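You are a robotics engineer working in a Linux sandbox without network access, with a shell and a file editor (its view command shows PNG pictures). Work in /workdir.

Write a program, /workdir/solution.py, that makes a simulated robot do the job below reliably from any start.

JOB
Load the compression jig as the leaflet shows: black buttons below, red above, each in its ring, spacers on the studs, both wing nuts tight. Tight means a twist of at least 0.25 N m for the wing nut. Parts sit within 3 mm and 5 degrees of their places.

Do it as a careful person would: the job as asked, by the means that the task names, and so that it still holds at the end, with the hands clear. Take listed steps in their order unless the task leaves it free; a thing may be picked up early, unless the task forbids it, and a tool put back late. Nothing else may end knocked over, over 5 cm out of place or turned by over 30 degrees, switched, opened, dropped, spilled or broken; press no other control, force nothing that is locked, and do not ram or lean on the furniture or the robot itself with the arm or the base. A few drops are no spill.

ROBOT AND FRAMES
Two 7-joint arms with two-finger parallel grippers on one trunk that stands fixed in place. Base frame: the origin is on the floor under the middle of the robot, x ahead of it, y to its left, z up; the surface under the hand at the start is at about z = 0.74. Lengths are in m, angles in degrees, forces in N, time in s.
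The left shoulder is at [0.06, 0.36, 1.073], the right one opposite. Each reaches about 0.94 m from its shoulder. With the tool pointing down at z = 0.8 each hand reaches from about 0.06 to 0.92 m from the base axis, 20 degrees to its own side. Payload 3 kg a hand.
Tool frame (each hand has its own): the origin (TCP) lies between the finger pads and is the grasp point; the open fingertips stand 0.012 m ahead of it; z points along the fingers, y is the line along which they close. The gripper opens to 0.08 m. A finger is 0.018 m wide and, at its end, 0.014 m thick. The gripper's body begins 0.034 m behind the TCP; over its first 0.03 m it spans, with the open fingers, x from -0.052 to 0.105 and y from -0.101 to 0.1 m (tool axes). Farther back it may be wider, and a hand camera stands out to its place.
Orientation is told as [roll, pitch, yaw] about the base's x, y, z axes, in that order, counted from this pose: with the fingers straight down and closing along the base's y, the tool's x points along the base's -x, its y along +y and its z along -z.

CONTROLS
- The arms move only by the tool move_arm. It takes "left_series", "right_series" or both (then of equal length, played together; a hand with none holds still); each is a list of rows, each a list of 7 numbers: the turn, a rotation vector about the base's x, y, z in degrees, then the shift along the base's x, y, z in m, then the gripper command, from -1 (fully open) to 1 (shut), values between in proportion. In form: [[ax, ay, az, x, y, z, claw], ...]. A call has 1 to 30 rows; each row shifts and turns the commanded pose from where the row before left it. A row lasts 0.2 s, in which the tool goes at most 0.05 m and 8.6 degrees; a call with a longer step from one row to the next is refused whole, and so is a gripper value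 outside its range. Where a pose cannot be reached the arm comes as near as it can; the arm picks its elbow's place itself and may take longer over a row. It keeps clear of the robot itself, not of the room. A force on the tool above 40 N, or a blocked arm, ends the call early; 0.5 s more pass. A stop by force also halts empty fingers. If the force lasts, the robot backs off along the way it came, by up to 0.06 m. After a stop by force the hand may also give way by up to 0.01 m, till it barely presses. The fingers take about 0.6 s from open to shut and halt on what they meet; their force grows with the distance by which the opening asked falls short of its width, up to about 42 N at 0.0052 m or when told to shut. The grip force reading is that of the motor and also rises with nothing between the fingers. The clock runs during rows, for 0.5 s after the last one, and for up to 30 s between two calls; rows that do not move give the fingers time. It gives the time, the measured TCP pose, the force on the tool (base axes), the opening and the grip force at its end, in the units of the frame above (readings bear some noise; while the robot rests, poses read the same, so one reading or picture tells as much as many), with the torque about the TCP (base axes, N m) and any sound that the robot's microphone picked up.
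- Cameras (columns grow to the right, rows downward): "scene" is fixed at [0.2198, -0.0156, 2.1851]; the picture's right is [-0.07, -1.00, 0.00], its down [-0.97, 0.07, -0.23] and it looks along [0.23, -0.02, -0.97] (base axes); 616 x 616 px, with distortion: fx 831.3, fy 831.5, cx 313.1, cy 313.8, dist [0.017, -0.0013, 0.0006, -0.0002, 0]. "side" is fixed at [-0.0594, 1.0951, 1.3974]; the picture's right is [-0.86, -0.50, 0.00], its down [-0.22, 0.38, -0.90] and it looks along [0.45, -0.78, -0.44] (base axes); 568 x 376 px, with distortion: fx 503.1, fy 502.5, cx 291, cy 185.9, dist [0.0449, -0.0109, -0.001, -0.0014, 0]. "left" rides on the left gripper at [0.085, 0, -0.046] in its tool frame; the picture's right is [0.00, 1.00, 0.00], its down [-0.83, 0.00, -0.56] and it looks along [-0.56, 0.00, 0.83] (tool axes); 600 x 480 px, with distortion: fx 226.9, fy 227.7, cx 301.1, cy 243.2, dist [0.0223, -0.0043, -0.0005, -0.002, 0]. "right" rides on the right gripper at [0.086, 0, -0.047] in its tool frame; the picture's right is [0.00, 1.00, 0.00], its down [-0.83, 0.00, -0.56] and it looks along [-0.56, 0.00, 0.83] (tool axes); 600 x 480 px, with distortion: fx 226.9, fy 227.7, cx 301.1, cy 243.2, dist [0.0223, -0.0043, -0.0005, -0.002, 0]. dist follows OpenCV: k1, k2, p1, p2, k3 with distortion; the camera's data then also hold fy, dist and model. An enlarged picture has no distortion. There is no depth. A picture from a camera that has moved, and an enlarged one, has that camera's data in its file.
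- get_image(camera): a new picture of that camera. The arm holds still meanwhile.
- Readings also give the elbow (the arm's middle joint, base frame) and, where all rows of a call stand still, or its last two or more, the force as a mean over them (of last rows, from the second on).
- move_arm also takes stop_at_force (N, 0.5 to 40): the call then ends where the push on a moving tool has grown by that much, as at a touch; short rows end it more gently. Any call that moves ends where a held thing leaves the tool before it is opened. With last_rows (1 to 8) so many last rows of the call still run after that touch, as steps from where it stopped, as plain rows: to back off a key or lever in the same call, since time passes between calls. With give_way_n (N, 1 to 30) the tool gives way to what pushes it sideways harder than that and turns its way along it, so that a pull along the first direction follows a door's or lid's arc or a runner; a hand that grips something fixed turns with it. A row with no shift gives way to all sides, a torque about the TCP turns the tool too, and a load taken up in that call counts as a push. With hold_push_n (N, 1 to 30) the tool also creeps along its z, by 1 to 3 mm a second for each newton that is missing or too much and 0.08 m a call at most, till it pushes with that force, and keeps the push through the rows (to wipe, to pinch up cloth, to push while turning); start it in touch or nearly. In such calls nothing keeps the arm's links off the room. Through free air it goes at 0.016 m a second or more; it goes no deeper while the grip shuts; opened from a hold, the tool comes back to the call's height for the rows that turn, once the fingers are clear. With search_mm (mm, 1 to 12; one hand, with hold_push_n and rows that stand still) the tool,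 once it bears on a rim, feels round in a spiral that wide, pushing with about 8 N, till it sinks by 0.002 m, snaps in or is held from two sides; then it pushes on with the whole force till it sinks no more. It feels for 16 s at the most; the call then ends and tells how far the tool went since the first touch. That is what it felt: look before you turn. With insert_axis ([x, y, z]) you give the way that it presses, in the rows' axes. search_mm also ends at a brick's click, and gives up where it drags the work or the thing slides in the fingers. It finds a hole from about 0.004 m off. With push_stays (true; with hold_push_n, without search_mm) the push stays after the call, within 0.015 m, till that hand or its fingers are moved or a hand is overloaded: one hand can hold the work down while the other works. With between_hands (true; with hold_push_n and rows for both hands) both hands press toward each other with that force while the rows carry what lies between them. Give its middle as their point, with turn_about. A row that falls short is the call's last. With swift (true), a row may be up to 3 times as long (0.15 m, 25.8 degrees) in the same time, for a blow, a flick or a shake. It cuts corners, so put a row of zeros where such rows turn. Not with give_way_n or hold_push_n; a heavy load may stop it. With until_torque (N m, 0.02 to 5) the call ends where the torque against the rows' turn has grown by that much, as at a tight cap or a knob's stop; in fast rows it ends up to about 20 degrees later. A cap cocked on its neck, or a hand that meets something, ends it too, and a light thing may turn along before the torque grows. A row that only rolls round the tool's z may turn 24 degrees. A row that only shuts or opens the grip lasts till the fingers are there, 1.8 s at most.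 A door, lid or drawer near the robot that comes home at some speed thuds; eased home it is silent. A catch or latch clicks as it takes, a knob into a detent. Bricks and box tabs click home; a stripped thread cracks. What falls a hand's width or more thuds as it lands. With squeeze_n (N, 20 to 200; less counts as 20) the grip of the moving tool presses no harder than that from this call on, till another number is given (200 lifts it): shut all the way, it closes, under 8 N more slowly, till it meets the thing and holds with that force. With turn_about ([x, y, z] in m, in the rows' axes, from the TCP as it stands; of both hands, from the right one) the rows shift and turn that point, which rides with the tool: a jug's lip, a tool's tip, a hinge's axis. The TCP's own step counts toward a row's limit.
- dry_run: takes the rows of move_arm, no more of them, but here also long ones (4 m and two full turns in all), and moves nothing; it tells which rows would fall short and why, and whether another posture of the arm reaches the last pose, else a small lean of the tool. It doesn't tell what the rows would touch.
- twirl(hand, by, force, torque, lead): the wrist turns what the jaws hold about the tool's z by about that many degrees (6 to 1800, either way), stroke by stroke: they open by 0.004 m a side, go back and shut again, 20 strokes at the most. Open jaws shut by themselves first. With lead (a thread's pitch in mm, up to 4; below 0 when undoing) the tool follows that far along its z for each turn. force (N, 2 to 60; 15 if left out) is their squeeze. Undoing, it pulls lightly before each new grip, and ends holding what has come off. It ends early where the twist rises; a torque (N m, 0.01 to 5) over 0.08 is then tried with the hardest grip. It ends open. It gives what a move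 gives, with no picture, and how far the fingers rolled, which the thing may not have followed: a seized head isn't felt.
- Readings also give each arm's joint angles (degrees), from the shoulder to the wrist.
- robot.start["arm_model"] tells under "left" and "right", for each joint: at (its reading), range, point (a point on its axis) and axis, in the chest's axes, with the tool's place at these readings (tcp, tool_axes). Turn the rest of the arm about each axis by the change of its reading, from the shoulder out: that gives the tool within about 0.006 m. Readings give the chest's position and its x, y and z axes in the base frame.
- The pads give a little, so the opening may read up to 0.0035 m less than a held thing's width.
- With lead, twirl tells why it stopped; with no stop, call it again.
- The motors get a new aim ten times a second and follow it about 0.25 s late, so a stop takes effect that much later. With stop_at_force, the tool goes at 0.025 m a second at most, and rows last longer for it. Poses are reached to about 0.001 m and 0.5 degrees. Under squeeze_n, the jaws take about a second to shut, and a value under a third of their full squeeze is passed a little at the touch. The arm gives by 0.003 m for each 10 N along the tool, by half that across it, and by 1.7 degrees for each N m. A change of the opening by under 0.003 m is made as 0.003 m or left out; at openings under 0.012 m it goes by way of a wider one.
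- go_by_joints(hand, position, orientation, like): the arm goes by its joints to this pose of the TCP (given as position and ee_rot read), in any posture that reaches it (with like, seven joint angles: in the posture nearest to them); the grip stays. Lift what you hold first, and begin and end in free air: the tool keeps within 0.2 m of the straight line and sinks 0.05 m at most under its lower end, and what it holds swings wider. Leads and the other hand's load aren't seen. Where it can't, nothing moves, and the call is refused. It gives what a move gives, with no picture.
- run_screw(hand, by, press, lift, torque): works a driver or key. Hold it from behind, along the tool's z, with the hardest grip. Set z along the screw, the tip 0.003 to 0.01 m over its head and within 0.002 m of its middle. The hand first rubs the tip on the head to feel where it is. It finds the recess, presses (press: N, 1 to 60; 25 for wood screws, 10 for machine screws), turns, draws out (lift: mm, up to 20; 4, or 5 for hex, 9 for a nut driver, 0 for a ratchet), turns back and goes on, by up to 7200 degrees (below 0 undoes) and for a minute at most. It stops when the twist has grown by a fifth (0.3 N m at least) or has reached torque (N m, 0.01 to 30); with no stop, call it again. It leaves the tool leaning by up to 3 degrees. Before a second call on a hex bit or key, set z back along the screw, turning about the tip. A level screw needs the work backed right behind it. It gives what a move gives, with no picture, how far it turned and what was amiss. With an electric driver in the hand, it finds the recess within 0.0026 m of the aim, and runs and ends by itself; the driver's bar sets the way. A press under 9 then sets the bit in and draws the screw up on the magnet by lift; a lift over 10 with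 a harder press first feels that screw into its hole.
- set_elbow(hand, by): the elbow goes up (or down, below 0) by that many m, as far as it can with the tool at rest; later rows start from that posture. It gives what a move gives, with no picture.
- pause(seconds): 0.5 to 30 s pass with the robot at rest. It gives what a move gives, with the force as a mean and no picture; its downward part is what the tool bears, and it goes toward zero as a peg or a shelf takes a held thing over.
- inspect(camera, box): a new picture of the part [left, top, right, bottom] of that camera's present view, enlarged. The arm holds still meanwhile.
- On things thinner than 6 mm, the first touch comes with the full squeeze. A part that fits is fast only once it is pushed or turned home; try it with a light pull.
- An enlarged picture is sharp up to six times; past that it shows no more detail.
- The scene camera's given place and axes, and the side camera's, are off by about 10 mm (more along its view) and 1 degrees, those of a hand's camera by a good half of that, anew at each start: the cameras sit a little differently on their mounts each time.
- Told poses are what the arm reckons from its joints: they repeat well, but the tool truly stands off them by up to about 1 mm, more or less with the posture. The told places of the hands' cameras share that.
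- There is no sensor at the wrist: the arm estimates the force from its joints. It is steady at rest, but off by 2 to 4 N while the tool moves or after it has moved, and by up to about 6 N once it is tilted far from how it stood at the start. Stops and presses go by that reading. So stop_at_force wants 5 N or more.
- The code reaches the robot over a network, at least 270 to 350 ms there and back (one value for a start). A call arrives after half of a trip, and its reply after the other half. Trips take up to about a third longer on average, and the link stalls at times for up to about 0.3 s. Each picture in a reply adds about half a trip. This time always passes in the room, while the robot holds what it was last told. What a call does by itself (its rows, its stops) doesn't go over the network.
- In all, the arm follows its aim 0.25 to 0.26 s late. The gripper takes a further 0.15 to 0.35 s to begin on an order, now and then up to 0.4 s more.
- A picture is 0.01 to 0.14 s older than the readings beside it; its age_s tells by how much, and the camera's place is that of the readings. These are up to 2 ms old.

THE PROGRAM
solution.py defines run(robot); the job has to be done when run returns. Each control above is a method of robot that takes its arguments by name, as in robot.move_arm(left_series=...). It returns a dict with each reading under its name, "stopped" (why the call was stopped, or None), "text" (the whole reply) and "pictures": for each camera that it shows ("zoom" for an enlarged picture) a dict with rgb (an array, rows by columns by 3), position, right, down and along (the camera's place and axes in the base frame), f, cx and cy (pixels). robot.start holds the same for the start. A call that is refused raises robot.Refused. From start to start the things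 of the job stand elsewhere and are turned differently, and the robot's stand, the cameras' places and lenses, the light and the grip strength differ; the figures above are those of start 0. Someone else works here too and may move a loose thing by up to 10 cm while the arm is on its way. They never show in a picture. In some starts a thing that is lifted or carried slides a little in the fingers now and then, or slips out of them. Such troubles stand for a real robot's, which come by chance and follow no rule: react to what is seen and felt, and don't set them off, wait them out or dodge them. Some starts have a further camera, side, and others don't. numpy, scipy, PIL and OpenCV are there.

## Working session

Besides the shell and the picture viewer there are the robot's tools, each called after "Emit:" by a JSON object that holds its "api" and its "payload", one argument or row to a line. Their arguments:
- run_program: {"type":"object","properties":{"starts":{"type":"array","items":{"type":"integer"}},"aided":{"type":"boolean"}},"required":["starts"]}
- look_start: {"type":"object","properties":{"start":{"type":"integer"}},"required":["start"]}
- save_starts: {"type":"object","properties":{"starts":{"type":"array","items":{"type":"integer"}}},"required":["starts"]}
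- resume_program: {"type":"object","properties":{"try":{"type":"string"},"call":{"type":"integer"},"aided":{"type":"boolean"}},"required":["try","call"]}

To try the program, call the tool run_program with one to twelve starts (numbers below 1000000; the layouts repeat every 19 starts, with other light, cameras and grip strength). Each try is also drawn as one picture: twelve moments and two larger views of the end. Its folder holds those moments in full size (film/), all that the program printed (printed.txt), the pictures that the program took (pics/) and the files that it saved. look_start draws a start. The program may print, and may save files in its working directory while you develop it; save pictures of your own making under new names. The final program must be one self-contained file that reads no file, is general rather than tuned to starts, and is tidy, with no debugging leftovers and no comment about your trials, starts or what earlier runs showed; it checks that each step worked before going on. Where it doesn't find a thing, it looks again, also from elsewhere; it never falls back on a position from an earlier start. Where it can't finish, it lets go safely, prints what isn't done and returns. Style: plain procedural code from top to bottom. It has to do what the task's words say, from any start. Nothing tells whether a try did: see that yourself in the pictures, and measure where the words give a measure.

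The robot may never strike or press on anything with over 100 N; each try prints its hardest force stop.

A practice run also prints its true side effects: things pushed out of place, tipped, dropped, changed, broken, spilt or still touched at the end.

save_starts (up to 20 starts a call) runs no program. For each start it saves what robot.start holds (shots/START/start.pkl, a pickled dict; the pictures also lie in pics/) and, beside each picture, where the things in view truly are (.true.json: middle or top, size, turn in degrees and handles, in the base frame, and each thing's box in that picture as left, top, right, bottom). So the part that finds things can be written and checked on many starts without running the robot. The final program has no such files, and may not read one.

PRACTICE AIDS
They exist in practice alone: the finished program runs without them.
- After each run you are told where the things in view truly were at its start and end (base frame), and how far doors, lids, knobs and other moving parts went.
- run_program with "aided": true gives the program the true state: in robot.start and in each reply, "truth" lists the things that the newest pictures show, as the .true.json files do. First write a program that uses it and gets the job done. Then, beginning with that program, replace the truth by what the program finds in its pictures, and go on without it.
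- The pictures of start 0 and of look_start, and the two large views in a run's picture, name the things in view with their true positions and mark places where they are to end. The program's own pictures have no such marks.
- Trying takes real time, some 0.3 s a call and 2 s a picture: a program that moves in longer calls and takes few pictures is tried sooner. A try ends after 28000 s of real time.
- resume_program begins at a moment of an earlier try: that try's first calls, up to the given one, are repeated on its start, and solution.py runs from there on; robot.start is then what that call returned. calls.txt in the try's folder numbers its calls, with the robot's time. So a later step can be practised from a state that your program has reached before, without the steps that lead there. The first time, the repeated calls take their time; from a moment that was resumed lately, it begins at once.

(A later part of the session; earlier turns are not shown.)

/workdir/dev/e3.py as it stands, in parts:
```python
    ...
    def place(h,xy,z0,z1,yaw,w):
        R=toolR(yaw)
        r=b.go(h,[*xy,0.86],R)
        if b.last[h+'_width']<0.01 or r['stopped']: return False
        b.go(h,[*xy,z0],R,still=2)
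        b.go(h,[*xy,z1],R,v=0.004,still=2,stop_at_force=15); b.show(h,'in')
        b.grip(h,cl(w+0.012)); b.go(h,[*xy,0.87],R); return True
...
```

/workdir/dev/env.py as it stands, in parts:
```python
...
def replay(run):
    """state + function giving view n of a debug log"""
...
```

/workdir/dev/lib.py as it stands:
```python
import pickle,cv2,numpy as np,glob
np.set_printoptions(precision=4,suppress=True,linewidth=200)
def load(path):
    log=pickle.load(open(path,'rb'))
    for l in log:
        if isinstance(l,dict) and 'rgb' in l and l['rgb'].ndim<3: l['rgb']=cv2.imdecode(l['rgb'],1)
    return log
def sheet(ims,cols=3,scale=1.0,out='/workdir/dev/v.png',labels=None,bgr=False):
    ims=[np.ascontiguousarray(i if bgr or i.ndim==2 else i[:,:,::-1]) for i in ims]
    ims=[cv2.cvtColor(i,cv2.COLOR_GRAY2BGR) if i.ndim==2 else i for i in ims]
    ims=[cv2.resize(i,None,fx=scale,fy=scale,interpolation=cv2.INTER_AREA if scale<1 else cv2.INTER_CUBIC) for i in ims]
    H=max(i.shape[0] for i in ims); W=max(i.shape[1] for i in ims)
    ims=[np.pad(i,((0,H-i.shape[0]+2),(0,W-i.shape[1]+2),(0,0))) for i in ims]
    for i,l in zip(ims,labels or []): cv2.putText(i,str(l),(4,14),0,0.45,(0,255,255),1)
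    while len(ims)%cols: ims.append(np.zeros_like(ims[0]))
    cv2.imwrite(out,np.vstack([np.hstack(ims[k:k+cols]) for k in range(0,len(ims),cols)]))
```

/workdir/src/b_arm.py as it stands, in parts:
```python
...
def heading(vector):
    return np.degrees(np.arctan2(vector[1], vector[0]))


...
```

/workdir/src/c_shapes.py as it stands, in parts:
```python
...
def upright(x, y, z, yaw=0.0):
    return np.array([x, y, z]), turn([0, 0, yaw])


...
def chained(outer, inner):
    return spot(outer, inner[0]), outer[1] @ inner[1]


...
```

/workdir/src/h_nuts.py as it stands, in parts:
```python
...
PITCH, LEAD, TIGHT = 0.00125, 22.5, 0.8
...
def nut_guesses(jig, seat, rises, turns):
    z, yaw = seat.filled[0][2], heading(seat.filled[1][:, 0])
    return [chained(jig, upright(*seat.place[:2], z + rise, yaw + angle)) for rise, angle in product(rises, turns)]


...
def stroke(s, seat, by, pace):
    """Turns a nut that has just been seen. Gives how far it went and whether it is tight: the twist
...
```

```bash
cd /workdir && f=$(find runs/056_start107 -name log.txt); n=$(grep -n "gauge_nuts  " $f | sed -n 2p | cut -d: -f1); sed -n "$((n-330)),$((n+25))p" $f | grep -E "stroke  |ODD|tighten|fit.*nut|gauge" | cut -c1-200 | tail -50; echo ======; f=$(find runs/056_start118 -name log.txt); n=$(grep -n "gauge_nuts  " $f | sed -n 2p | cut -d: -f1); sed -n "$((n-400)),$((n+200))p" $f | grep -E "stroke|ODD|tighten|fit.*nut|gauge" | grep -v "(180 False" | cut -c1-200 | tail -60
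```

```text
        fit (v167) nut -> (<500.7 -172.7 807.2|-0.0 0.0 131.6> 0.896) vs truth [ 0.7 -0.7  0.7] tilt 0 yaw -48.0
      fit (v176) nut -> (<579.9 -258.6 740.0|0.0 0.0 117.4> 0.86) vs truth [-0.1  0.4  0.5] tilt 0 yaw -63.0
        fit (v177) nut -> (<500.0 -171.6 840.3|-0.0 -0.1 160.0> 0.878) vs truth [-1.   0.4 -1.2] tilt 1 yaw -20.0
        fit (v177) nut -> (<500.0 -171.5 839.3|-0.1 6.0 160.0> 0.74) vs truth [-2.   0.8 -2.3] tilt 1 yaw -20.0
    fit (v179) nut -> (<499.7 -171.7 805.3|-0.2 -0.1 124.0> 0.841) vs truth [-0.3  0.3 -0.2] tilt 0 yaw 124.0
  stroke  seat(nut -66 <-66.8 -0.0 65.3|-0.2 -0.1 83.2>) 180 20  @899
    fit (v180) nut -> (<500.6 -171.5 804.3|0.0 0.0 -48.9> 0.882) vs truth [ 0.6  0.5 -1.2] tilt 0 yaw -49.0
  stroke  seat(nut -66 <-66.5 0.0 64.3|0.0 0.0 -90.0>) 180 20  @907
    fit (v181) nut -> (<500.4 -171.2 803.7|-0.0 -0.1 131.0> 0.867) vs truth [ 0.4  0.7 -0.8] tilt 0 yaw 131.0
  stroke  seat(nut -66 <-66.5 0.0 63.7|-0.0 -0.1 90.0>) 180 20  @915
    fit (v182) nut -> (<500.4 -171.3 802.9|0.0 0.0 -49.1> 0.868) vs truth [ 0.4  0.7 -0.6] tilt 0 yaw -49.0
  stroke  seat(nut -66 <-66.5 0.0 62.9|0.0 0.0 -90.1>) 180 20  @923
    fit (v183) nut -> (<500.5 -171.6 802.3|-0.0 -0.0 131.3> 0.883) vs truth [ 0.5  0.4 -1.2] tilt 0 yaw 131.0
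  stroke  seat(nut -66 <-66.5 0.0 62.3|-0.0 -0.0 90.3>) 180 20  @931
    fit (v184) nut -> (<500.2 -171.4 801.6|0.0 0.0 -48.3> 0.895) vs truth [ 0.2  0.6 -0.9] tilt 0 yaw -49.0
  stroke  seat(nut -66 <-66.5 0.0 61.6|0.0 0.0 -89.4>) 180 20  @939
    fit (v185) nut -> (<500.3 -171.5 800.9|-0.0 -0.0 131.6> 0.877) vs truth [ 0.3  1.5 -1.6] tilt 0 yaw 132.0
  stroke  seat(nut -66 <-66.5 -0.0 60.9|-0.0 -0.0 90.6>) 180 20  @947
    fit (v186) nut -> (<499.6 -171.2 800.3|0.0 0.0 -48.6> 0.916) vs truth [ 0.6  0.8 -1.2] tilt 0 yaw -49.0
      fit (v187) nut -> (<698.8 -139.0 740.0|-0.0 0.0 144.4> 0.811) vs truth [-0.2  0.   0.5] tilt 0 yaw 144.0
        fit (v188) nut -> (<600.0 -84.4 841.5|-0.0 0.0 175.0> 0.907) vs truth [-0.   0.6 -0. ] tilt 2 yaw 176.0
        fit (v188) nut -> (<600.0 -84.2 841.0|-0.0 5.5 175.8> 0.784) vs truth [-1.   0.8 -0.5] tilt 2 yaw 176.0
    fit (v190) nut -> (<599.5 -84.6 804.4|0.0 -0.0 131.9> 0.572) vs truth [-1.5  0.4 -0.1] tilt 0 yaw -44.0
  stroke  seat(nut 66 <66.6 0.0 64.4|0.0 -0.0 91.0>) 180 20  @970
    fit (v191) nut -> (<601.6 -80.5 799.8|-0.0 -0.0 129.3> 0.526) vs truth [ 1.6  3.5 -4.7] tilt 0 yaw 136.0
tighten   @978
  gauge_nuts  (seat(nut -66 <-66.5 0.0 60.3|0.0 0.0 -89.6>) seat(nut 66 <66.5 -0.0 59.8|-0.0 -0.0 87.1>))  @978
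    fit (v193) nut -> (<498.2 -171.4 801.6|0.1 -0.1 -48.4> 0.814) vs truth [-0.9  0.6  0.1] tilt 0 yaw -48.0
    fit (v194) nut -> (<599.5 -82.5 800.7|-0.1 0.1 132.6> 0.395) vs truth [-0.6  1.5 -3.8] tilt 0 yaw 136.0
    fit (v196) nut -> (<499.8 -173.3 801.4|0.0 -0.1 -48.1> 0.82) vs truth [ 0.8 -1.3 -0.1] tilt 0 yaw -48.0
    fit (v197) nut -> (<599.3 -83.6 800.7|-0.0 0.1 137.7> 0.423) vs truth [-0.7  0.4 -3.8] tilt 0 yaw 136.0
  -> gauge_nuts (0.0013 0.000804)
    fit (v198) nut -> (<499.4 -171.3 800.5|0.0 0.0 -48.1> 0.847) vs truth [ 0.4  0.6 -1. ] tilt 0 yaw -48.0
  stroke  seat(nut -66 <-66.5 0.0 60.5|0.0 0.0 -89.6>) 180 20  @993
======
  stroke  seat(nut -66 <-66.5 0.1 62.3|-0.0 0.0 52.1>) 180 20  @933
    fit (v191) nut -> (<517.7 -69.6 801.7|0.0 -0.0 -34.4> 0.88) vs truth [-0.3  1.4 -1.8] tilt 0 yaw 145.0
  stroke  seat(nut -66 <-66.5 0.1 61.7|0.0 -0.0 -127.6>) 180 20  @941
    fit (v192) nut -> (<518.2 -69.8 801.0|-0.0 0.0 145.9> 0.899) vs truth [ 0.2  1.2 -1.5] tilt 0 yaw -35.0
  stroke  seat(nut -66 <-66.5 0.1 61.0|-0.0 0.0 52.7>) 180 20  @949
    fit (v193) nut -> (<518.1 -69.7 800.5|0.0 -0.0 -33.7> 0.862) vs truth [ 0.1  1.3 -1. ] tilt 0 yaw 145.0
      fit (v194) nut -> (<398.2 59.3 740.0|0.0 -0.0 35.2> 0.843) vs truth [-0.8  0.3  0.5] tilt 0 yaw -145.0
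        fit (v195) nut -> (<510.7 63.2 840.9|0.0 0.0 -177.0> 0.906) vs truth [-0.3  0.2  0.4] tilt 1 yaw 3.0
        fit (v195) nut -> (<510.7 63.2 840.8|0.0 4.5 -176.7> 0.785) vs truth [-1.1  0.1  0.3] tilt 1 yaw 3.0
    fit (v197) nut -> (<510.1 62.3 804.7|0.0 0.0 161.0> 0.491) vs truth [ 0.1  0.3 -0.8] tilt 0 yaw 165.0
  stroke  seat(nut 66 <66.5 0.0 64.7|0.0 0.0 67.6>) 180 20  @972
    fit (v198) nut -> (<509.7 61.7 805.9|-0.0 -0.0 -10.2> 0.434) vs truth [-0.3 -0.3  0.4] tilt 0 yaw -18.0
    fit (v199) nut -> (<509.3 62.2 806.0|-0.2 0.1 -18.5> 0.688) vs truth [-0.6  0.2  0.5] tilt 0 yaw -18.0
  stroke  seat(nut 66 <66.7 -0.2 66.0|-0.2 0.1 -112.0>) 180 20  @982
    fit (v200) nut -> (<508.6 62.8 804.7|-0.0 0.2 162.0> 0.736) vs truth [-0.4  0.8  0.2] tilt 0 yaw 161.0
  stroke  seat(nut 66 <66.6 0.2 64.7|-0.0 0.2 68.2>) 180 20  @990
    fit (v201) nut -> (<508.8 61.4 805.7|0.0 -0.1 -16.0> 0.513) vs truth [-0.2 -0.6  2.2] tilt 0 yaw -18.0
  stroke  seat(nut 66 <66.5 0.1 65.7|0.0 -0.1 -109.8>) 180 20  @998
    fit (v202) nut -> (<507.8 61.1 805.1|-0.0 0.1 166.4> 0.585) vs truth [-0.2 -0.9  1.6] tilt 0 yaw 164.0
  stroke  seat(nut 66 <66.6 0.1 65.1|-0.0 0.1 72.2>) 180 20  @1006
    fit (v203) nut -> (<507.5 61.0 804.5|0.0 -0.1 -12.3> 0.643) vs truth [-0.6 -1.   2. ] tilt 0 yaw -14.0
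  stroke  seat(nut 66 <66.5 0.1 64.5|0.0 -0.1 -106.6>) 180 20  @1014
    fit (v204) nut -> (<506.7 60.7 803.7|-0.0 0.2 169.0> 0.724) vs truth [-0.4 -1.3  1.2] tilt 0 yaw 168.0
  stroke  seat(nut 66 <66.6 0.2 63.7|-0.0 0.2 74.4>) 180 20  @1022
    fit (v205) nut -> (<506.2 60.4 803.3|0.0 -0.1 -8.4> 0.663) vs truth [-0.8 -0.6  1.8] tilt 0 yaw -11.0
  stroke  seat(nut 66 <66.5 0.1 63.3|0.0 -0.1 -103.1>) 180 20  @1030
    fit (v206) nut -> (<505.4 60.0 802.9|-0.0 0.1 174.0> 0.623) vs truth [-0.6 -1.   2.4] tilt 0 yaw 172.0
  stroke  seat(nut 66 <66.5 0.2 62.9|-0.0 0.1 78.9>) 180 20  @1038
    fit (v207) nut -> (<505.4 59.5 802.2|0.0 -0.2 -4.3> 0.625) vs truth [-0.7 -1.5  1.7] tilt 0 yaw -6.0
  stroke  seat(nut 66 <66.5 0.2 62.2|0.0 -0.2 -99.6>) 180 20  @1046
    fit (v208) nut -> (<505.4 59.0 801.8|-0.0 0.1 176.1> 0.648) vs truth [-0.7 -1.   2.3] tilt 0 yaw 176.0
  stroke  seat(nut 66 <66.5 0.2 61.8|-0.0 0.1 81.0>) 180 20  @1054
    fit (v209) nut -> (<505.9 58.5 801.7|0.0 -0.2 -1.5> 0.589) vs truth [-0.1 -1.5  2.2] tilt 0 yaw -3.0
  stroke  seat(nut 66 <66.5 0.2 61.7|0.0 -0.2 -96.5>) 180 20  @1062
    fit (v210) nut -> (<506.7 57.5 801.4|0.0 0.1 -176.1> 0.466) vs truth [-0.3 -1.5  2.9] tilt 0 yaw 179.0
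  stroke  seat(nut 66 <66.5 0.1 61.4|0.0 0.1 89.1>) 180 20  @1070
    fit (v211) nut -> (<507.7 58.9 797.6|0.0 -0.1 6.9> 0.816) vs truth [-0.3  0.9  0.1] tilt 0 yaw 5.0
tighten   @1078
  gauge_nuts  (seat(nut -66 <-66.5 0.1 60.5|0.0 -0.0 -127.0>) seat(nut 66 <66.5 0.1 57.6|0.0 -0.1 -87.5>))  @1078
    fit (v213) nut -> (<516.2 -75.0 801.7|-0.1 -0.2 -32.6> 0.808) vs truth [-1.8  1.   0.2] tilt 0 yaw 146.0
    fit (v214) nut -> (<505.2 59.0 797.6|-0.2 -0.0 5.9> 0.825) vs truth [-2.8  1.   0.1] tilt 0 yaw 5.0
  -> gauge_nuts (0.00227 -0.000328)
    fit (v215) nut -> (<518.1 -73.9 800.4|0.0 -0.0 -32.8> 0.883) vs truth [ 0.1  2.1 -1.1] tilt 0 yaw 146.0
  stroke  seat(nut -66 <-66.5 0.1 60.4|0.0 -0.0 -127.1>) 180 20  @1086
    fit (v216) nut -> (<518.0 -73.8 799.8|-0.0 0.0 147.9> 0.886) vs truth [ 0.   1.2 -1.7] tilt 0 yaw -33.0
  stroke  seat(nut -66 <-66.5 0.1 59.8|-0.0 0.0 53.5>) 180 20  @1094
    fit (v217) nut -> (<518.3 -73.9 799.4|0.0 -0.0 -31.1> 0.883) vs truth [ 0.3  1.1 -1.1] tilt 0 yaw 148.0
  stroke  seat(nut -66 <-66.5 0.1 59.4|0.0 -0.0 -125.5>) 180 20  @1102
    fit (v218) nut -> (<518.3 -74.0 798.6|-0.0 -0.0 150.7> 0.88) vs truth [ 0.3  1.  -0.9] tilt 0 yaw -31.0
  stroke  seat(nut -66 <-66.5 0.0 58.6|-0.0 -0.0 56.2>) 180 10  @1110
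    fit (v219) nut -> (<518.5 -73.7 798.0|0.0 -0.1 -15.7> 0.911) vs truth [ 0.4  1.3 -1.5] tilt 0 yaw 164.0
  stroke  seat(nut -66 <-66.5 0.0 58.0|0.0 -0.1 -110.2>) 81.2 10  @1118
  -> stroke (81.1 False)
    fit (v220) nut -> (<507.9 56.6 800.8|0.0 -0.0 9.4> 0.659) vs truth [-0.1 -1.4  3.3] tilt 0 yaw 10.0
  stroke  seat(nut 66 <66.5 0.0 60.8|0.0 -0.0 -85.2>) 72.2 10  @1126
  -> stroke (17.7 True)
    fit (v221) nut -> (<517.5 -75.4 799.3|0.1 0.0 -80.2> 0.852) vs truth [-0.6  0.6 -0.2] tilt 0 yaw 99.0
  stroke  seat(nut -66 <-66.6 0.0 59.3|0.1 0.0 -175.0>) 70 10  @1135
  -> stroke (64.4 True)
-> tighten None
```

```bash
cd /workdir && cat src/d_fit.py && cat dev/env.py && sed -n 1,200p dev/debug.py | cut -c1-220
```

```text
# ---------------------------------------------------------------- pictures and edge fitting

def told_camera(picture):
    left, _, right = np.linalg.svd(np.array([picture["right"], picture["down"], picture["along"]]).T)
    return np.array(picture["position"]), left @ right


def as_view(s, hand, picture):
    """A picture with its corrected camera, its shade of white and the hand's own parts that block it.
    Contrast is reckoned against no less than its dimmest level, so that the grain in dark places makes no edges."""
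    rgb, told = picture["rgb"].astype(np.float32), told_camera(picture)
    tool = chained(told, inverse(s.told_mount[hand]))
    screens = [box_solid(low - 0.001, high + 0.001) for low, high in hand_boxes(s.now[hand + "_width"])[[0, 5, 6, 7, 8]]]
    some = rgb[::4, ::4].reshape(-1, 3)
    grain = np.median(np.sqrt((cv2.Sobel(cv2.GaussianBlur(rgb, (0, 0), 1.0), cv2.CV_32F, 1, 0, scale=1 / 8) ** 2).mean(2)))
    return SimpleNamespace(
        hand=hand, rgb=rgb, told=told, camera=nudged(told, s.mount_error[hand]), screens=placed_solids(screens, tool),
        focal=np.array([picture["f"], picture.get("fy", picture["f"])]), centre=np.array([picture["cx"], picture["cy"]]),
        dist=picture.get("dist", np.zeros(5)), white=np.median(some[some.min(1) >= np.percentile(some.min(1), 65)], axis=0),
        dimmest=float(300 * grain), strength=None)


def snap(s, hand, points=None, margin=0.015, finest=0.00028):
    """A new view from a hand's camera; enlarged to the given points, if there are any, but no pixel under finest."""
    if points is None:
        return as_view(s, hand, order(s, "get_image", camera=hand)["pictures"][hand])
    camera = nudged(chained(tool_pose(s.stance[hand]), s.told_mount[hand]), s.mount_error[hand])
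    lens = s.lens[hand]
    frame, pixels = np.array(lens.rgb.shape[1::-1]), project(lens, points, camera)
    size = np.linalg.norm(points.mean(0) - camera[0]) / lens.focal[0]
    low, high = np.clip(pixels.min(0) - margin / size, 0, frame), np.clip(pixels.max(0) + margin / size, 0, frame)
    extent = frame * np.clip(((high - low) / frame).max(), min(finest / size, 0.9), 1)
    corner = np.clip((low + high - extent) / 2, 0, frame - extent)
    box = [int(value) for value in np.r_[corner, corner + extent]]
    return as_view(s, hand, order(s, "inspect", camera=hand, box=box)["pictures"]["zoom"])


def project(view, points, camera=None):
    """The pixels of points; those far out of the field of view get pixels outside the picture."""
    eye, axes = camera or view.camera
    local = (points - eye) @ axes
    depth = np.maximum(local[..., 2], 1e-4)
    x, y = np.clip(local[..., 0] / depth, -1.7, 1.7), np.clip(local[..., 1] / depth, -1.7, 1.7)
    k1, k2, p1, p2 = view.dist[:4]
    r2 = x * x + y * y
    gain = 1 + k1 * r2 + k2 * r2 * r2 + 2 * p1 * y + 2 * p2 * x
    return np.stack([x * gain + p2 * r2, y * gain + p1 * r2], -1) * view.focal + view.centre


def in_picture(view, pixels, border=4):
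    return ((pixels > border) & (pixels < np.array(view.rgb.shape[1::-1]) - 1 - border)).all(-1)


def sample(image, pixels):
    pixels = pixels.astype(np.float32)
    return cv2.remap(image, pixels[..., 0], pixels[..., 1], cv2.INTER_LINEAR, borderMode=cv2.BORDER_REPLICATE)


def seen_edges(view, shape, pose, screens):
    """The edge points of a thing that show in the view: in its own frame, with their normals in the picture."""
    edges = [shape.edges]
    eye = (view.camera[0] - pose[0]) @ pose[1]
    for x, radius, low, high in shape.rods:
        away = np.hypot(eye[0] - x, eye[1])
        for side in (-1, 1) if away > radius else ():
            angle = np.arctan2(eye[1], eye[0] - x) + side * np.arccos(radius / away)
            foot = np.array([x + radius * np.cos(angle), radius * np.sin(angle), low])
            edges.append(straight(foot, foot + UP * (high - low), 0.002))
    edges = np.vstack(edges)
    edges = edges[unhidden(edges[:, :3], eye, shape.solids)]
    points = spot(pose, edges[:, :3])
    pixels = project(view, points)
    along = project(view, spot(pose, edges[:, :3] + 1e-4 * edges[:, 3:6])) - pixels
    normals = along[:, ::-1] * [1, -1] / (np.linalg.norm(along, axis=1, keepdims=True) + 1e-12)
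    keep = in_picture(view, pixels) & unhidden(points, view.camera[0], view.screens + screens)
    return edges[keep, :3], normals[keep], edges[keep, 6] > 0


def edge_strength(view):
    """Maps from 0 to 255 for eight directions of steps in colour, then for eight of dark lines."""
    if view.strength is None:
        smooth = cv2.GaussianBlur(view.rgb, (0, 0), 1.0)
        grey = smooth.mean(2)
        level = np.maximum(cv2.GaussianBlur(grey, (0, 0), 3) + 20, view.dimmest)
        gx, gy = (cv2.Sobel(smooth, cv2.CV_32F, *d, scale=1 / 8) for d in ((1, 0), (0, 1)))
        xx, xy, yy = (gx * gx).mean(2), (gx * gy).mean(2), (gy * gy).mean(2)
        hxx, hxy, hyy = (cv2.Sobel(grey, cv2.CV_32F, *d, scale=1 / 4) for d in ((2, 0), (1, 1), (0, 2)))
        view.strength = np.zeros((16, *grey.shape), np.uint8)
        for k, angle in enumerate(np.arange(8) * np.pi / 8):
            cc, cs, ss = (np.float32(v) for v in (np.cos(angle) ** 2, np.sin(2 * angle), np.sin(angle) ** 2))
            across = np.maximum(cc * xx + cs * xy + ss * yy, 0)
            step = np.sqrt(across) - np.sqrt(np.maximum(xx + yy - across, 0))
            across = cc * hxx + cs * hxy + ss * hyy
            contrast = np.maximum([step, 2 * (across - np.abs(hxx + hyy - across))], 0) / level
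            view.strength[k::8] = np.round(255 * contrast ** 2 / (contrast ** 2 + 0.02 ** 2))
    return view.strength


def pixel_size(view, point):
    return max((point - view.camera[0]) @ view.camera[1][:, 2], 0.03) / view.focal[0]


def rough_fits(views, shape, poses, screens, span, step):
    """Tries each pose at level shifts of up to span; gives the shifted poses, best first."""
    ticks = np.arange(-round(span / step), round(span / step) + 1) * step
    shifts = np.array(list(product(ticks, ticks, [0.0])))
    scores = np.zeros((len(poses), len(shifts)))
    for view in views:
        size = 2 * int(0.4 * step / pixel_size(view, poses[0][0]) + 0.5) + 1
        maps = np.array([cv2.blur(cv2.dilate(m, np.ones((size, size))), (3, 3)) for m in edge_strength(view)])
        for score, pose in zip(scores, poses):
            points, normals, painted = seen_edges(view, shape, pose, screens)
            layer = np.round(np.arctan2(normals[:, 1], normals[:, 0]) * 8 / np.pi).astype(int) % 8 + 8 * painted
            pixels = project(view, spot(pose, points) + shifts[:, None])
            u, v = np.clip(np.round(pixels).astype(int), 0, np.array(maps.shape[:0:-1]) - 1).transpose(2, 0, 1)
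            score += (maps[layer, v, u] * in_picture(view, pixels)).sum(1) / (len(points) + 10)
    return [(poses[k][0] + shifts[scores[k].argmax()], poses[k][1]) for k in np.argsort(-scores.max(1))]


def nearest_edges(view, pixels, normals, painted, reach, line_width):
    """For each pixel the offset along its normal to the best edge within reach, and that edge's contrast."""
    gap = int(np.clip(round(2 * line_width), 3, 10))
    ticks = np.arange(-2 * reach - gap, 2 * reach + gap + 1) / 2
    middle = pixels[:, None] + ticks[None, :, None] * normals[:, None]
    along = normals[:, None, ::-1] * [1, -1]
    profile = sum(sample(view.rgb, middle + k * along) for k in (-1.5, 0, 1.5)) / 3
    profile = np.stack([cv2.GaussianBlur(np.ascontiguousarray(profile[..., c]), (7, 1), 1.3) for c in range(3)], -1)
    grey = profile.mean(2)
    step = np.sqrt(((np.roll(profile, -1, 1) - np.roll(profile, 1, 1)) ** 2).mean(2))
    line = (np.roll(grey, gap, 1) + np.roll(grey, -gap, 1)) / 2 - grey
    contrast = np.where(painted[:, None], line / 2, step)[:, gap:-gap] / np.maximum(grey.mean(1, keepdims=True) + 20, view.dimmest)
    ticks = ticks[gap:-gap]
    crests = (contrast[:, 1:-1] >= contrast[:, :-2]) & (contrast[:, 1:-1] > contrast[:, 2:])
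    merit = crests * np.minimum(contrast[:, 1:-1], 0.04 + contrast[:, 1:-1] / 4) * np.exp(-(ticks[1:-1] / reach) ** 2)
    best, rows = merit.argmax(1) + 1, np.arange(len(pixels))
    before, top, after = (contrast[rows, best + k] for k in (-1, 0, 1))
    offset = ticks[best] + np.clip(0.25 * (before - after) / np.minimum(before - 2 * top + after, -1e-9), -0.25, 0.25)
    return offset, top * (merit.max(1) > 0)


def edge_misses(view, shape, pose, screens, reach):
    """For a thing's seen edge points: their place, normal, pixel, offset to the picture's edge and trust in it."""
    points, normals, painted = seen_edges(view, shape, pose, screens)
    pixels = project(view, spot(pose, points))
    if not len(points):
        return points, normals, painted, pixels, np.zeros(0), np.zeros(0)
    offset, contrast = nearest_edges(view, pixels, normals, painted, reach, 0.0012 / pixel_size(view, pose[0]))
    return points, normals, painted, pixels, offset, np.clip(contrast / 0.012 - 0.5, 0, 1)


def fine_fit(views, shape, start, screens, slack):
    """Moves a pose onto the pictures' edges; slack is how far it may be off along and about its own axes.
    Gives the pose and the share of the shape's edges that the pictures confirm."""
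    change, slack = np.zeros(6), np.asarray(slack)
    for reach in (6, 4, 3, 2, 2):
        pose, columns = nudged(start, change), []
        for view in views:
            points, normals, painted, pixels, offset, trust = edge_misses(view, shape, pose, screens, reach)
            slopes = [((project(view, spot(nudged(start, change + d), points)) - pixels) * normals).sum(1) * 1e3
                      for d in np.diag(slack * 1e-3)]
            scale = np.full(len(points), max(0.6, 0.00025 / pixel_size(view, pose[0])))
            columns.append(np.array([painted, offset, trust, scale, *slopes]))
        painted, offset, trust, scale, *slopes = np.hstack(columns)
        slopes, move_by = np.array(slopes).T, np.zeros(6)
        for spread in (reach / 2, reach / 3, 0, 0):
            weight = trust * (1 + 2 * painted) / (1 + ((offset - slopes @ move_by) / np.maximum(spread, scale)) ** 2)
            weighted = slopes.T * weight / (4 * scale) ** 2
            move_by = np.linalg.solve(weighted @ slopes + np.eye(6), weighted @ offset - change / slack)
        change += move_by * slack
    agreed = trust * (np.abs(offset - slopes @ move_by) < 1.7 * scale)
    return nudged(start, change), agreed.sum() / (len(agreed) + 5)


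def fit(views, shape, poses, screens, slack, span=0.006, step=0.0015):
    """The best fit near any of the poses, and how well it is confirmed."""
    starts = rough_fits(views, shape, poses, screens, span, step)[:3]
    return max((fine_fit(views, shape, start, screens, slack) for start in starts), key=lambda found: found[1])
import sys,glob; sys.path.insert(0,'/workdir/dev')
from lib import *
for f in sorted(glob.glob('/workdir/src/[a-y]_*.py')): exec(compile(open(f).read(),f,'exec'))
stance_of=reading
KIND={'compression jig':'jig','spacer ring':'spacer','rubber button':'black','middle plate':'middle','top plate':'top','wing nut':'nut'}
def state(start):
    st=pickle.load(open(f'/workdir/shots/{start%19}/start.pkl','rb'))
    s=SimpleNamespace(now=st,told_mount={},mount_error={h:np.zeros(6) for h in HANDS},shoulder={h:np.array([0.06,0.36*SIDE[h],1.073]) for h in HANDS})
    for h in HANDS:
        p,R=tool_pose(stance_of(s,h)); c=st['pictures'][h]; A=np.array([c['right'],c['down'],c['along']]).T; U,_,V=np.linalg.svd(A)
        s.told_mount[h]=((c['position']-p)@R,R.T@U@V)
    return s
def view_of(s,l):
    s.now=l['read']; return as_view(s,l['hand'],l)
def true_pose(t):
    return upright(t['centre'][0],t['centre'][1],t['foot_top_z'][0],t['yaw'])
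def draw(view,kind,pose,screens=[],scale=2,crop=None,im=None):
    pts,n,pa=seen_edges(view,SHAPES[kind] if isinstance(kind,str) else kind,pose,screens); uv=project(view,spot(pose,pts))
    if im is None: im=cv2.resize(np.clip(view.rgb*170/np.percentile(view.rgb,80),0,255).astype('u1'),None,fx=scale,fy=scale,interpolation=cv2.INTER_CUBIC)
    for q in uv: cv2.circle(im,tuple(int(x) for x in np.round((q+0.5)*scale-0.5)),1,(0,255,0),-1)
    if crop:
        c=((project(view,spot(pose,[0,0,0.008]))+0.5)*scale).astype(int); c=np.clip(c,crop,np.array(im.shape[1::-1])-crop)
        im=im[c[1]-crop:c[1]+crop,c[0]-crop:c[0]+crop]
    return im
def replay(run):
    """state + function giving view n of a debug log"""
    st=int(run.split('start')[-1])%19
    s=set_up(SimpleNamespace(start=pickle.load(open(f'/workdir/shots/{st}/start.pkl','rb'))))
    L=load(f'/workdir/runs/{run}/log.pkl')
    for l in L[:2]:
        s.now=l['read']; s.told_mount[l['hand']]=chained(inverse(tool_pose(stance_of(s,l['hand']))),told_camera(l)); s.lens[l['hand']]=as_view(s,l['hand'],l)
    last={l['hand']:l['mount'] for l in L}
    def view(n,final=True):
        l=L[n]; s.now=l['read']; s.stance={h:reading(s,h) for h in HANDS}; s.mount_error[l['hand']]=last[l['hand']] if final else l['mount']; s.jig=l['jig']
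        for x,f in zip(s.seats,l['filled']): x.filled=f
        s.loose=[loose_part(k,p) for k,p in l['loose']]
        return as_view(s,l['hand'],l)
    return s,L,view
def P(t):
    a=[float(x) for x in t.replace('|',' ').strip('<>').split()]
    return np.array(a[:3])/1e3,Rotation.from_euler('xyz',a[3:],degrees=True).as_matrix()
def draw_hand(v,s,im,scale):
    tool=tool_pose(stance_of(s,v.hand))
    for lo,hi in hand_boxes(s.now[v.hand+'_width'])[5:]:
        C=np.array(list(product(*zip(lo,hi)))); uv=project(v,spot(tool,C))*scale
        for i in range(8):
            for j in range(i):
                if (C[i]!=C[j]).sum()==1: cv2.line(im,tuple(uv[i].astype(int).tolist()),tuple(uv[j].astype(int).tolist()),(255,0,255),1)
    return im


# ======== dev-only logging wrapper
import re, pickle, time, traceback, functools
_L = open('log.txt', 'w'); _V = []; stance_of = reading; _D = SimpleNamespace(depth=0, calls=0, truth=None, s=None)
def _f(x):
    if isinstance(x, tuple) and len(x) == 2 and isinstance(x[1], np.ndarray) and x[1].shape == (3, 3):
        e = Rotation.from_matrix(x[1]).as_euler('xyz', degrees=True)
        return '<%.1f %.1f %.1f|%.1f %.1f %.1f>' % (*(x[0] * 1e3), *e)
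    if isinstance(x, np.ndarray) and x.shape == (6,): return '[%.1f %.1f %.1f|%.1f %.1f %.1f]' % (*(x[:3] * 1e3), *x[3:])
    if isinstance(x, np.ndarray): return str(np.round(x, 4).tolist()) if x.size < 5 else '#'
    if isinstance(x, (float, np.floating)): return '%.3g' % x
    if isinstance(x, SimpleNamespace):
        d = vars(x)
        if 'robot' in d: return ''
        if 'rgb' in d: return 'v%d' % d.get('n', -1)
        if 'place' in d: return 'seat(%s %.0f %s)' % (x.kind, x.place[0] * 1e3, _f(x.filled))
        if 'hold' in d: return 'grip(%s %s hold %s)' % (x.hand, _f(x.stance), _f(x.hold))
        if 'pose' in d: return '%s%s' % (x.kind, _f(x.pose))
    if isinstance(x, (list, tuple)): return '(' + ' '.join(_f(y) for y in x) + ')' if len(x) < 5 else '(%s ..%d)' % (_f(x[0]), len(x))
    if isinstance(x, dict): return ' '.join('%s=%s' % (k, _f(v)) for k, v in x.items())
    return re.sub(r'stopped in row (\d+) \(\w+ hand\): ([^;]{0,45}).*', r'STOP\1 \2', str(x))
def _log(t): _L.write('  ' * _D.depth + t + '\n'); _L.flush()
def _wrap(name, pre):
    fn = globals()[name]
    def w(*a, **k):
        real = a
        if name == 'fit': a = (a[0], next((n for n, x in SHAPES.items() if x is a[1]), 'jig'), *a[2:])
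        head = name + ' ' + ' '.join(_f(x) for x in (a[:2] if name in ('fit', 'colour_agrees') else a)) + ' ' + _f(k)
        if pre: _log('%s @%d' % (head, _D.calls)); _D.depth += 1
        try: r = fn(*real, **k)
        finally: _D.depth -= pre
        s = _D.s; extra = ''
        if name in ('move', 'spin', 'set_jaws') or (name == 'play' and 'search_mm' in k):
            h = a[1]; extra = ' at %s w%.1f F%s M%s' % (_f(stance_of(s, h)), s.now[h + '_width'] * 1e3, s.now[h + '_ft_force'], s.now[h + '_moment'][2])
            if name == 'move':
                off = a[2][-1] - stance_of(s, h); head = 'move %s %s %s' % (h[0], _f(a[2][-1]), _f(k))
                extra = ' off %.1f %.1f %.1f|%.1f' % (*(off[:3] * 1e3), np.abs(wrap(off[3:])).max()) + (extra if r or k.get('stop_at_force') else '')
                drift = wrap(SIDE[h] * wrist_turn(s, h, stance_of(s, h)) - 45 - s.now[h + '_joint angles'][6])
                if abs(drift) > 30: extra += ' DRIFT %.0f %s' % (drift, s.now[h + '_joint angles'])
                if np.linalg.norm(off[:3]) > 0.006 and not r: extra += ' SHORT ' + s.now['text'][:300].replace('\n', ' ')
            if name == 'play': head = 'search'
        elif name == 'play': return r
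        if name == 'fit' and _D.truth:
            c = spot(r[0], [0, 0, HEIGHT.get(a[1], 0.073) / 2]); nm = {'jig': 'com', 'black': 'rub', 'red': 'rub', 'nut': 'win'}.get(a[1], a[1][:3])
            ts = [t for t in _D.truth if t['name'].startswith(nm)]
            if ts:
                t = min(ts, key=lambda t: np.linalg.norm(c - t['centre'])); extra = ' vs truth %s tilt %s yaw %s' % (np.round((c - t['centre']) * 1e3, 1), t.get('tilt'), t.get('yaw'))
        if name == 'take_stock': extra = ' jig %s loose %s' % (_f(s.jig), ' '.join('%s(%.0f %.0f)' % (t.kind, *(t.pose[0][:2] * 1e3)) for t in s.loose))
        if name == 'calibrate': extra = ' mount ' + _f(s.mount_error[a[1]])
        if name == 'follow_slide':
            extra = ' hold ' + _f(a[2].hold); tool = tool_pose(s.stance[a[2].hand]); ts = [t for t in _D.truth or [] if np.linalg.norm(t['centre'] - tool[0]) < 0.03]
            if ts: extra += ' TRUE %s tilt %s' % (np.round((ts[0]['centre'] - tool[0]) @ tool[1] * 1e3, 1), ts[0]['tilt'])
        if name == 'check_seat': extra = ' ' + _f(a[2])
        _log(('' if pre else head) + '-> ' + (name + ' ' if pre else '') + _f(r) + extra)
        return r
    globals()[name] = w
_order, _as_view, _set_up, _run = order, as_view, set_up, run
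def order(s, name, **k):
    _D.calls += 1; e0 = s.now.get(k.get('hand', '') + '_elbow')
    r = _order(s, name, **k)
    if name == 'set_elbow': _log('ELBOW @%d %s %s -> %s off %s %s' % (_D.calls, k['hand'], e0, r[k['hand'] + '_elbow'], _f(reading(s, k['hand']) - s.stance[k['hand']]), r['text'][:120].split('\n')[0]))
    if r.get('truth') and name in ('get_image', 'inspect'): _D.truth = r['truth']
    if r.get('stopped') and not re.search('changed by as much|torque grew|it sank', r['stopped']): _log('ODDSTOP @%d t%.0f %s %s' % (_D.calls, r['clock'], r['stopped'][:150], ' '.join(_f(reading(s, h)) for h in HANDS)))
    if r.get('sound') or 'thud' in r.get('text', '') or 'crack' in r.get('text', ''): _log('SOUND ' + str(re.findall('heard: (.*)', r['text'])))
    return r
def as_view(s, hand, picture):
    v = _as_view(s, hand, picture); v.n = len(_V)
    _V.append(dict(picture, rgb=cv2.imencode('.jpg', picture['rgb'], [cv2.IMWRITE_JPEG_QUALITY, 97, cv2.IMWRITE_JPEG_SAMPLING_FACTOR, cv2.IMWRITE_JPEG_SAMPLING_FACTOR_444])[1], hand=hand, truth=_D.truth, mount=s.mount_er
                   jig=s.jig, filled=[x.filled for x in s.seats], loose=[(t.kind, t.pose) for t in s.loose], read={k: x for k, x in s.now.items() if k not in ('pictures', 'text', 'truth', 'arm_model')}))
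    return v
def set_up(robot):
    _D.s = _set_up(robot); return _D.s
for _n in 'fit move spin play set_jaws take_stock best_grip strays stance_at_bare_place colour_agrees way_out button_offset'.split():
    if _n in globals(): _wrap(_n, 0)
for _n in 'calibrate survey examine check_stack check_seat approach seat_part gauge_nuts crept_buttons unload undo_nuts pick_up follow_slide put_down carry_to_seat lower_onto_seat bring see_nut stroke centre_button feel_
    if _n in globals(): _wrap(_n, 1)
_give_up = give_up
def give_up(s, trouble):
    _log(traceback.format_exc()); _give_up(s, trouble)
def _evaluate(robot):
    T = robot.get_image(camera='scene').get('truth') or []
    J = [t for t in T if t['name'] == 'compression jig']
    if not J: return
    jp = upright(*J[0]['centre'][:2], BENCH, J[0]['yaw']); out = []; worst = 0
    for seat in _D.s.seats:
        nm = {'black': 'rub', 'red': 'rub', 'nut': 'win'}.get(seat.kind, seat.kind[:3])
        q = min(((np.array(t['centre']) - jp[0]) @ jp[1] - seat.place - UP * HEIGHT[seat.kind] / 2 for t in T if t['name'].startswith(nm)), key=np.linalg.norm, default=UP) * 1e3
        if seat.kind in BUTTONS: out.append('%.1f' % np.hypot(*q[:2]))
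        elif seat.kind == 'nut': out.append('n%.1f' % q[2])
        worst = max(worst, np.linalg.norm(q))
    _L.write('EVAL worst %.1f: %s\n' % (worst, ' '.join(out)))
def run(robot):
    t0 = time.time()
    try: _run(robot)
    except Exception:
        _log(traceback.format_exc()); print(traceback.format_exc()[-300:])
    if _D.truth: _evaluate(robot)
    _L.write('STACK ' + ' '.join(_f(x) for x in _D.s.seats) + '\n'); _log('END sim %.0f s, real %.0f s, %d calls' % (_D.s.now['clock'], time.time() - t0, _D.calls))
    pickle.dump(_V, open('log.pkl', 'wb'))
```

```bash
cd /workdir && cat > dev/t_n1.py <<'E'
import sys; sys.path.insert(0,'/workdir/dev')
from env import *
ims=[]
for run,ns in (('056_start107',(186,190,191,194)),('056_start118',(193,197,210,211))):
    import glob,os
    p=glob.glob(f'/workdir/runs/{run}/**/log.pkl',recursive=True)[0]; print(p)
    s,L,view=replay(run)
    row=[]
    for n in ns:
        v=view(n); im=np.clip(v.rgb*170/np.percentile(v.rgb,80),0,255).astype('u1'); print(n,im.shape)
        row.append(cv2.resize(im,(500,400)))
    ims.append(np.hstack(row))
cv2.imwrite('/workdir/dev/o_n1.png',np.vstack(ims)[...,::-1])
E
python3 dev/t_n1.py
```

```text
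/workdir/runs/056_start107/log.pkl
186 (479, 600, 3)
190 (479, 600, 3)
191 (479, 600, 3)
194 (479, 600, 3)
/workdir/runs/056_start118/log.pkl
193 (479, 600, 3)
197 (479, 600, 3)
210 (479, 600, 3)
211 (479, 600, 3)
```

View /workdir/dev/o_n1.png

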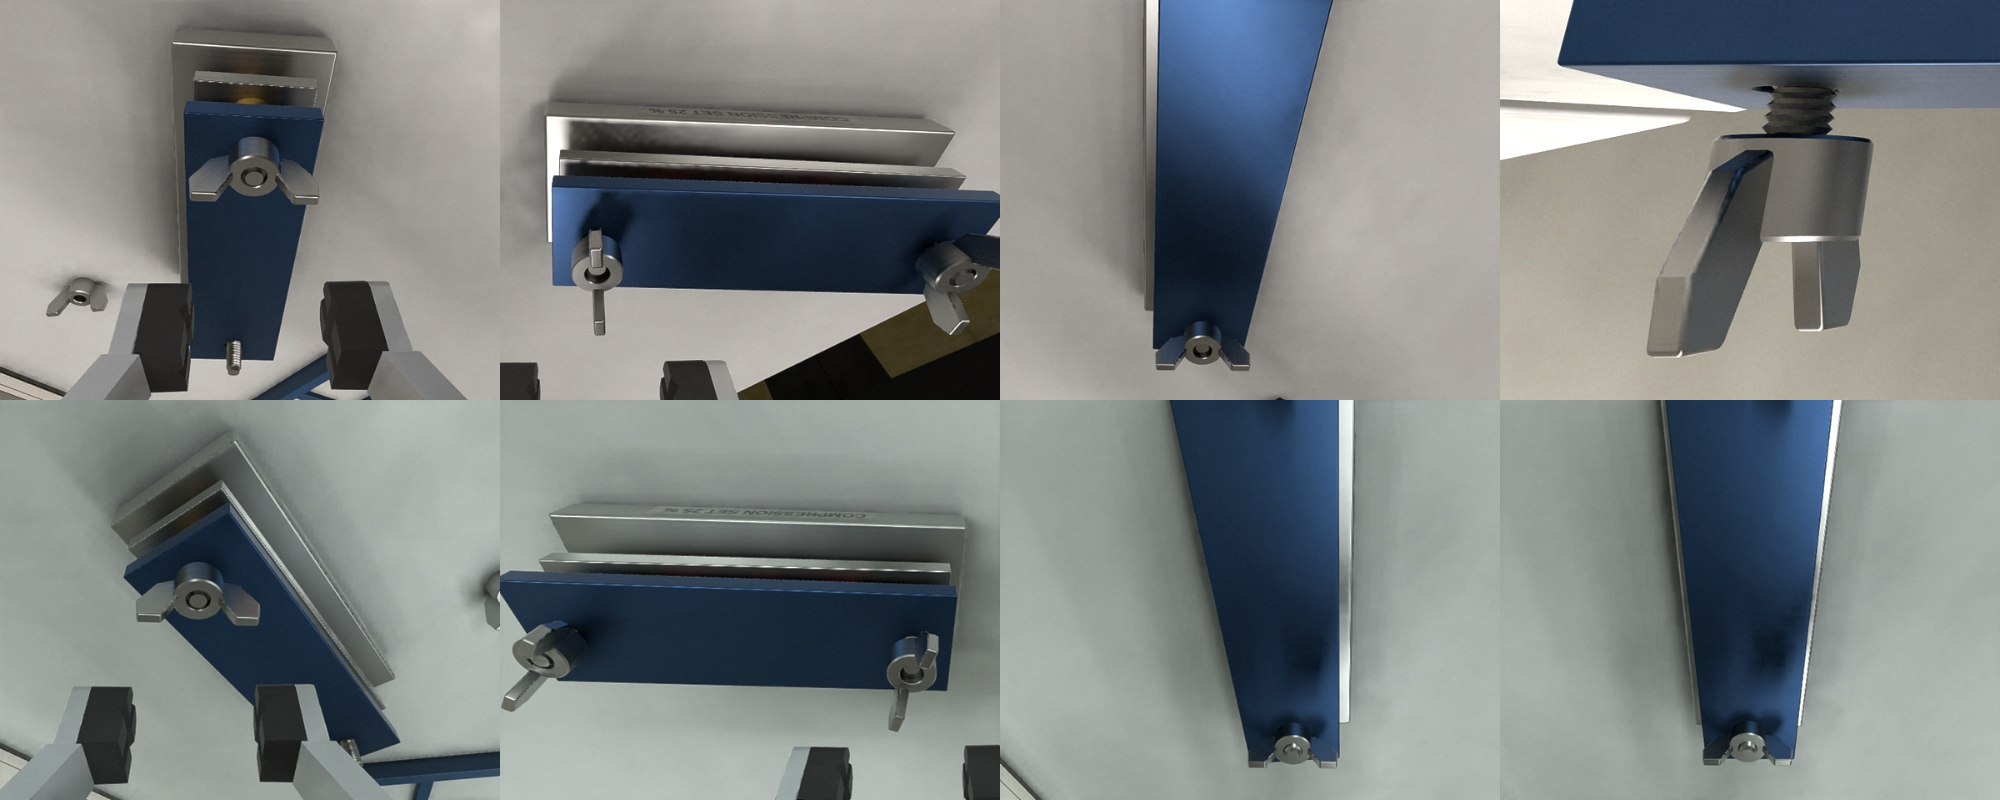

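```bash
cd /workdir && cp -r src src_bak_ctx13a && python3 - <<'E'
import sys
sys.path.insert(0,'/workdir/dev'); from ed import sub
sub('h_nuts','''    """Spins a nut down till it nearly meets the top plate. One that is not on its stud counts as dropped."""
    for _ in range(24):
''','''    """Spins a nut down till, by sight or by the count of turns, it nearly meets the top plate.
    One that is not on its stud counts as dropped."""
    height = np.inf
    for _ in range(24):
''')
sub('h_nuts','''        if seat.filled[0][2] < seat.place[2] + 0.0016:
''','''        height = min(height, seat.filled[0][2])
        if height < seat.place[2] + 0.0016:
''')
sub('h_nuts','''        stroke(s, seat, 180, 20)
    raise''','''        height -= PITCH * stroke(s, seat, 180, 20)[0] / 360
    raise''')
sub('h_nuts','''def nut_guesses(jig, seat, rises, turns):
    z, yaw = seat.filled[0][2], heading(seat.filled[1][:, 0])
    return [chained(jig, upright(*seat.place[:2], z + rise, yaw + angle)) for rise, angle in product(rises, turns)]
''','''def nut_guesses(jig, seat, heights, turns):
    yaw = heading(seat.filled[1][:, 0])
    return [chained(jig, upright(*seat.place[:2], z, yaw + angle)) for z, angle in product(heights, turns)]
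''')
sub('h_nuts','''nut_guesses(s.jig, seat, (0, -0.002, 0.002), range(0, 180, 10))''','''nut_guesses(s.jig, seat, seat.filled[0][2] + np.array([0, -0.002, 0.002]), range(0, 180, 10))''')
sub('h_nuts','''nut_guesses(jig, seat, np.arange(-0.002, 0.003, 0.0005), range(-15, 16, 5))''','''nut_guesses(jig, seat, seat.place[2] + np.arange(-0.0015, 0.0075, 0.0005), range(-15, 16, 5))''')
sub('h_nuts','''    for _ in range(40):
        k = tight''','''    for _ in range(50):
        k = tight''')
E
f=$(find runs/056_start107 -name log.txt); n=$(grep -n "gauge_nuts  " $f | sed -n 2p | cut -d: -f1); sed -n "$n,$((n+22))p" $f | cut -c1-200; grep -n "SURE *=" src/*.py
```

```text
  gauge_nuts  (seat(nut -66 <-66.5 0.0 60.3|0.0 0.0 -89.6>) seat(nut 66 <66.5 -0.0 59.8|-0.0 -0.0 87.1>))  @978
    move r [585.9 -162.2 895.0|0.0 0.0 132.2] -> None off 0.2 -0.1 -0.3|0.1
    move r [585.9 -162.2 820.0|0.0 -30.0 132.2] -> None off 0.4 0.3 -0.3|0.1 DRIFT 37 [34.1, 34.5, -21.9, 110.7, 44.7, 61.9, -148.7]
    move r [585.9 -162.2 895.0|0.0 0.0 132.2] -> None off 0.0 -0.0 -0.2|0.2
    fit (v192) jig -> (<548.9 -127.2 739.9|-0.1 -0.1 41.1> 0.751) vs truth [-1.1  0.8  0.4] tilt 0 yaw 41.0
    fit (v192) top -> (<549.1 -127.3 790.9|-0.0 -0.1 40.9> 0.838) vs truth [-1.9  0.7 -0.1] tilt 0 yaw -139.0
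    fit (v193) nut -> (<498.2 -171.4 801.6|0.1 -0.1 -48.4> 0.814) vs truth [-0.9  0.6  0.1] tilt 0 yaw -48.0
    fit (v194) nut -> (<599.5 -82.5 800.7|-0.1 0.1 132.6> 0.395) vs truth [-0.6  1.5 -3.8] tilt 0 yaw 136.0
    move r [518.7 -88.1 895.0|0.0 0.0 -47.8] -> None off 0.4 -0.4 -0.1|0.1
    ELBOW @986 right [0.112, -0.155, 1.3218] -> [0.163, -0.2381, 1.3581] off [0.2 -0.6 0.2|-0.1 -0.1 0.0] clock: 2090.9
    move r [518.7 -88.1 820.0|0.0 -30.0 -47.8] -> None off -0.1 0.6 0.0|0.1
    move r [518.7 -88.1 895.0|0.0 0.0 -47.8] -> None off -0.2 -0.0 0.0|0.2
    fit (v195) jig -> (<550.2 -128.8 739.6|-0.1 -0.0 41.6> 0.692) vs truth [ 0.2 -0.7  0.1] tilt 0 yaw 41.0
    fit (v195) top -> (<550.6 -128.6 790.6|-0.1 -0.1 41.5> 0.878) vs truth [-0.4 -0.6 -0.4] tilt 0 yaw -139.0
    fit (v196) nut -> (<499.8 -173.3 801.4|0.0 -0.1 -48.1> 0.82) vs truth [ 0.8 -1.3 -0.1] tilt 0 yaw -48.0
    fit (v197) nut -> (<599.3 -83.6 800.7|-0.0 0.1 137.7> 0.423) vs truth [-0.7  0.4 -3.8] tilt 0 yaw 136.0
  -> gauge_nuts (0.0013 0.000804)
  see_nut  seat(nut -66 <-66.5 0.0 60.3|0.0 0.0 -89.6>)  @991
    move r [503.1 -169.9 865.0|0.0 -0.0 45.1] -> None off -0.0 -0.3 -0.3|0.1
    fit (v198) jig -> (<549.3 -127.3 740.0|0.0 -0.0 41.4> 0.792) vs truth [-0.7  0.7  0.5] tilt 0 yaw 41.0
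    fit (v198) nut -> (<499.4 -171.3 800.5|0.0 0.0 -48.1> 0.847) vs truth [ 0.4  0.6 -1. ] tilt 0 yaw -48.0
  -> see_nut True
  stroke  seat(nut -66 <-66.5 0.0 60.5|0.0 0.0 -89.6>) 180 20  @993
src/f_look.py:7:SURE = 0.55
```

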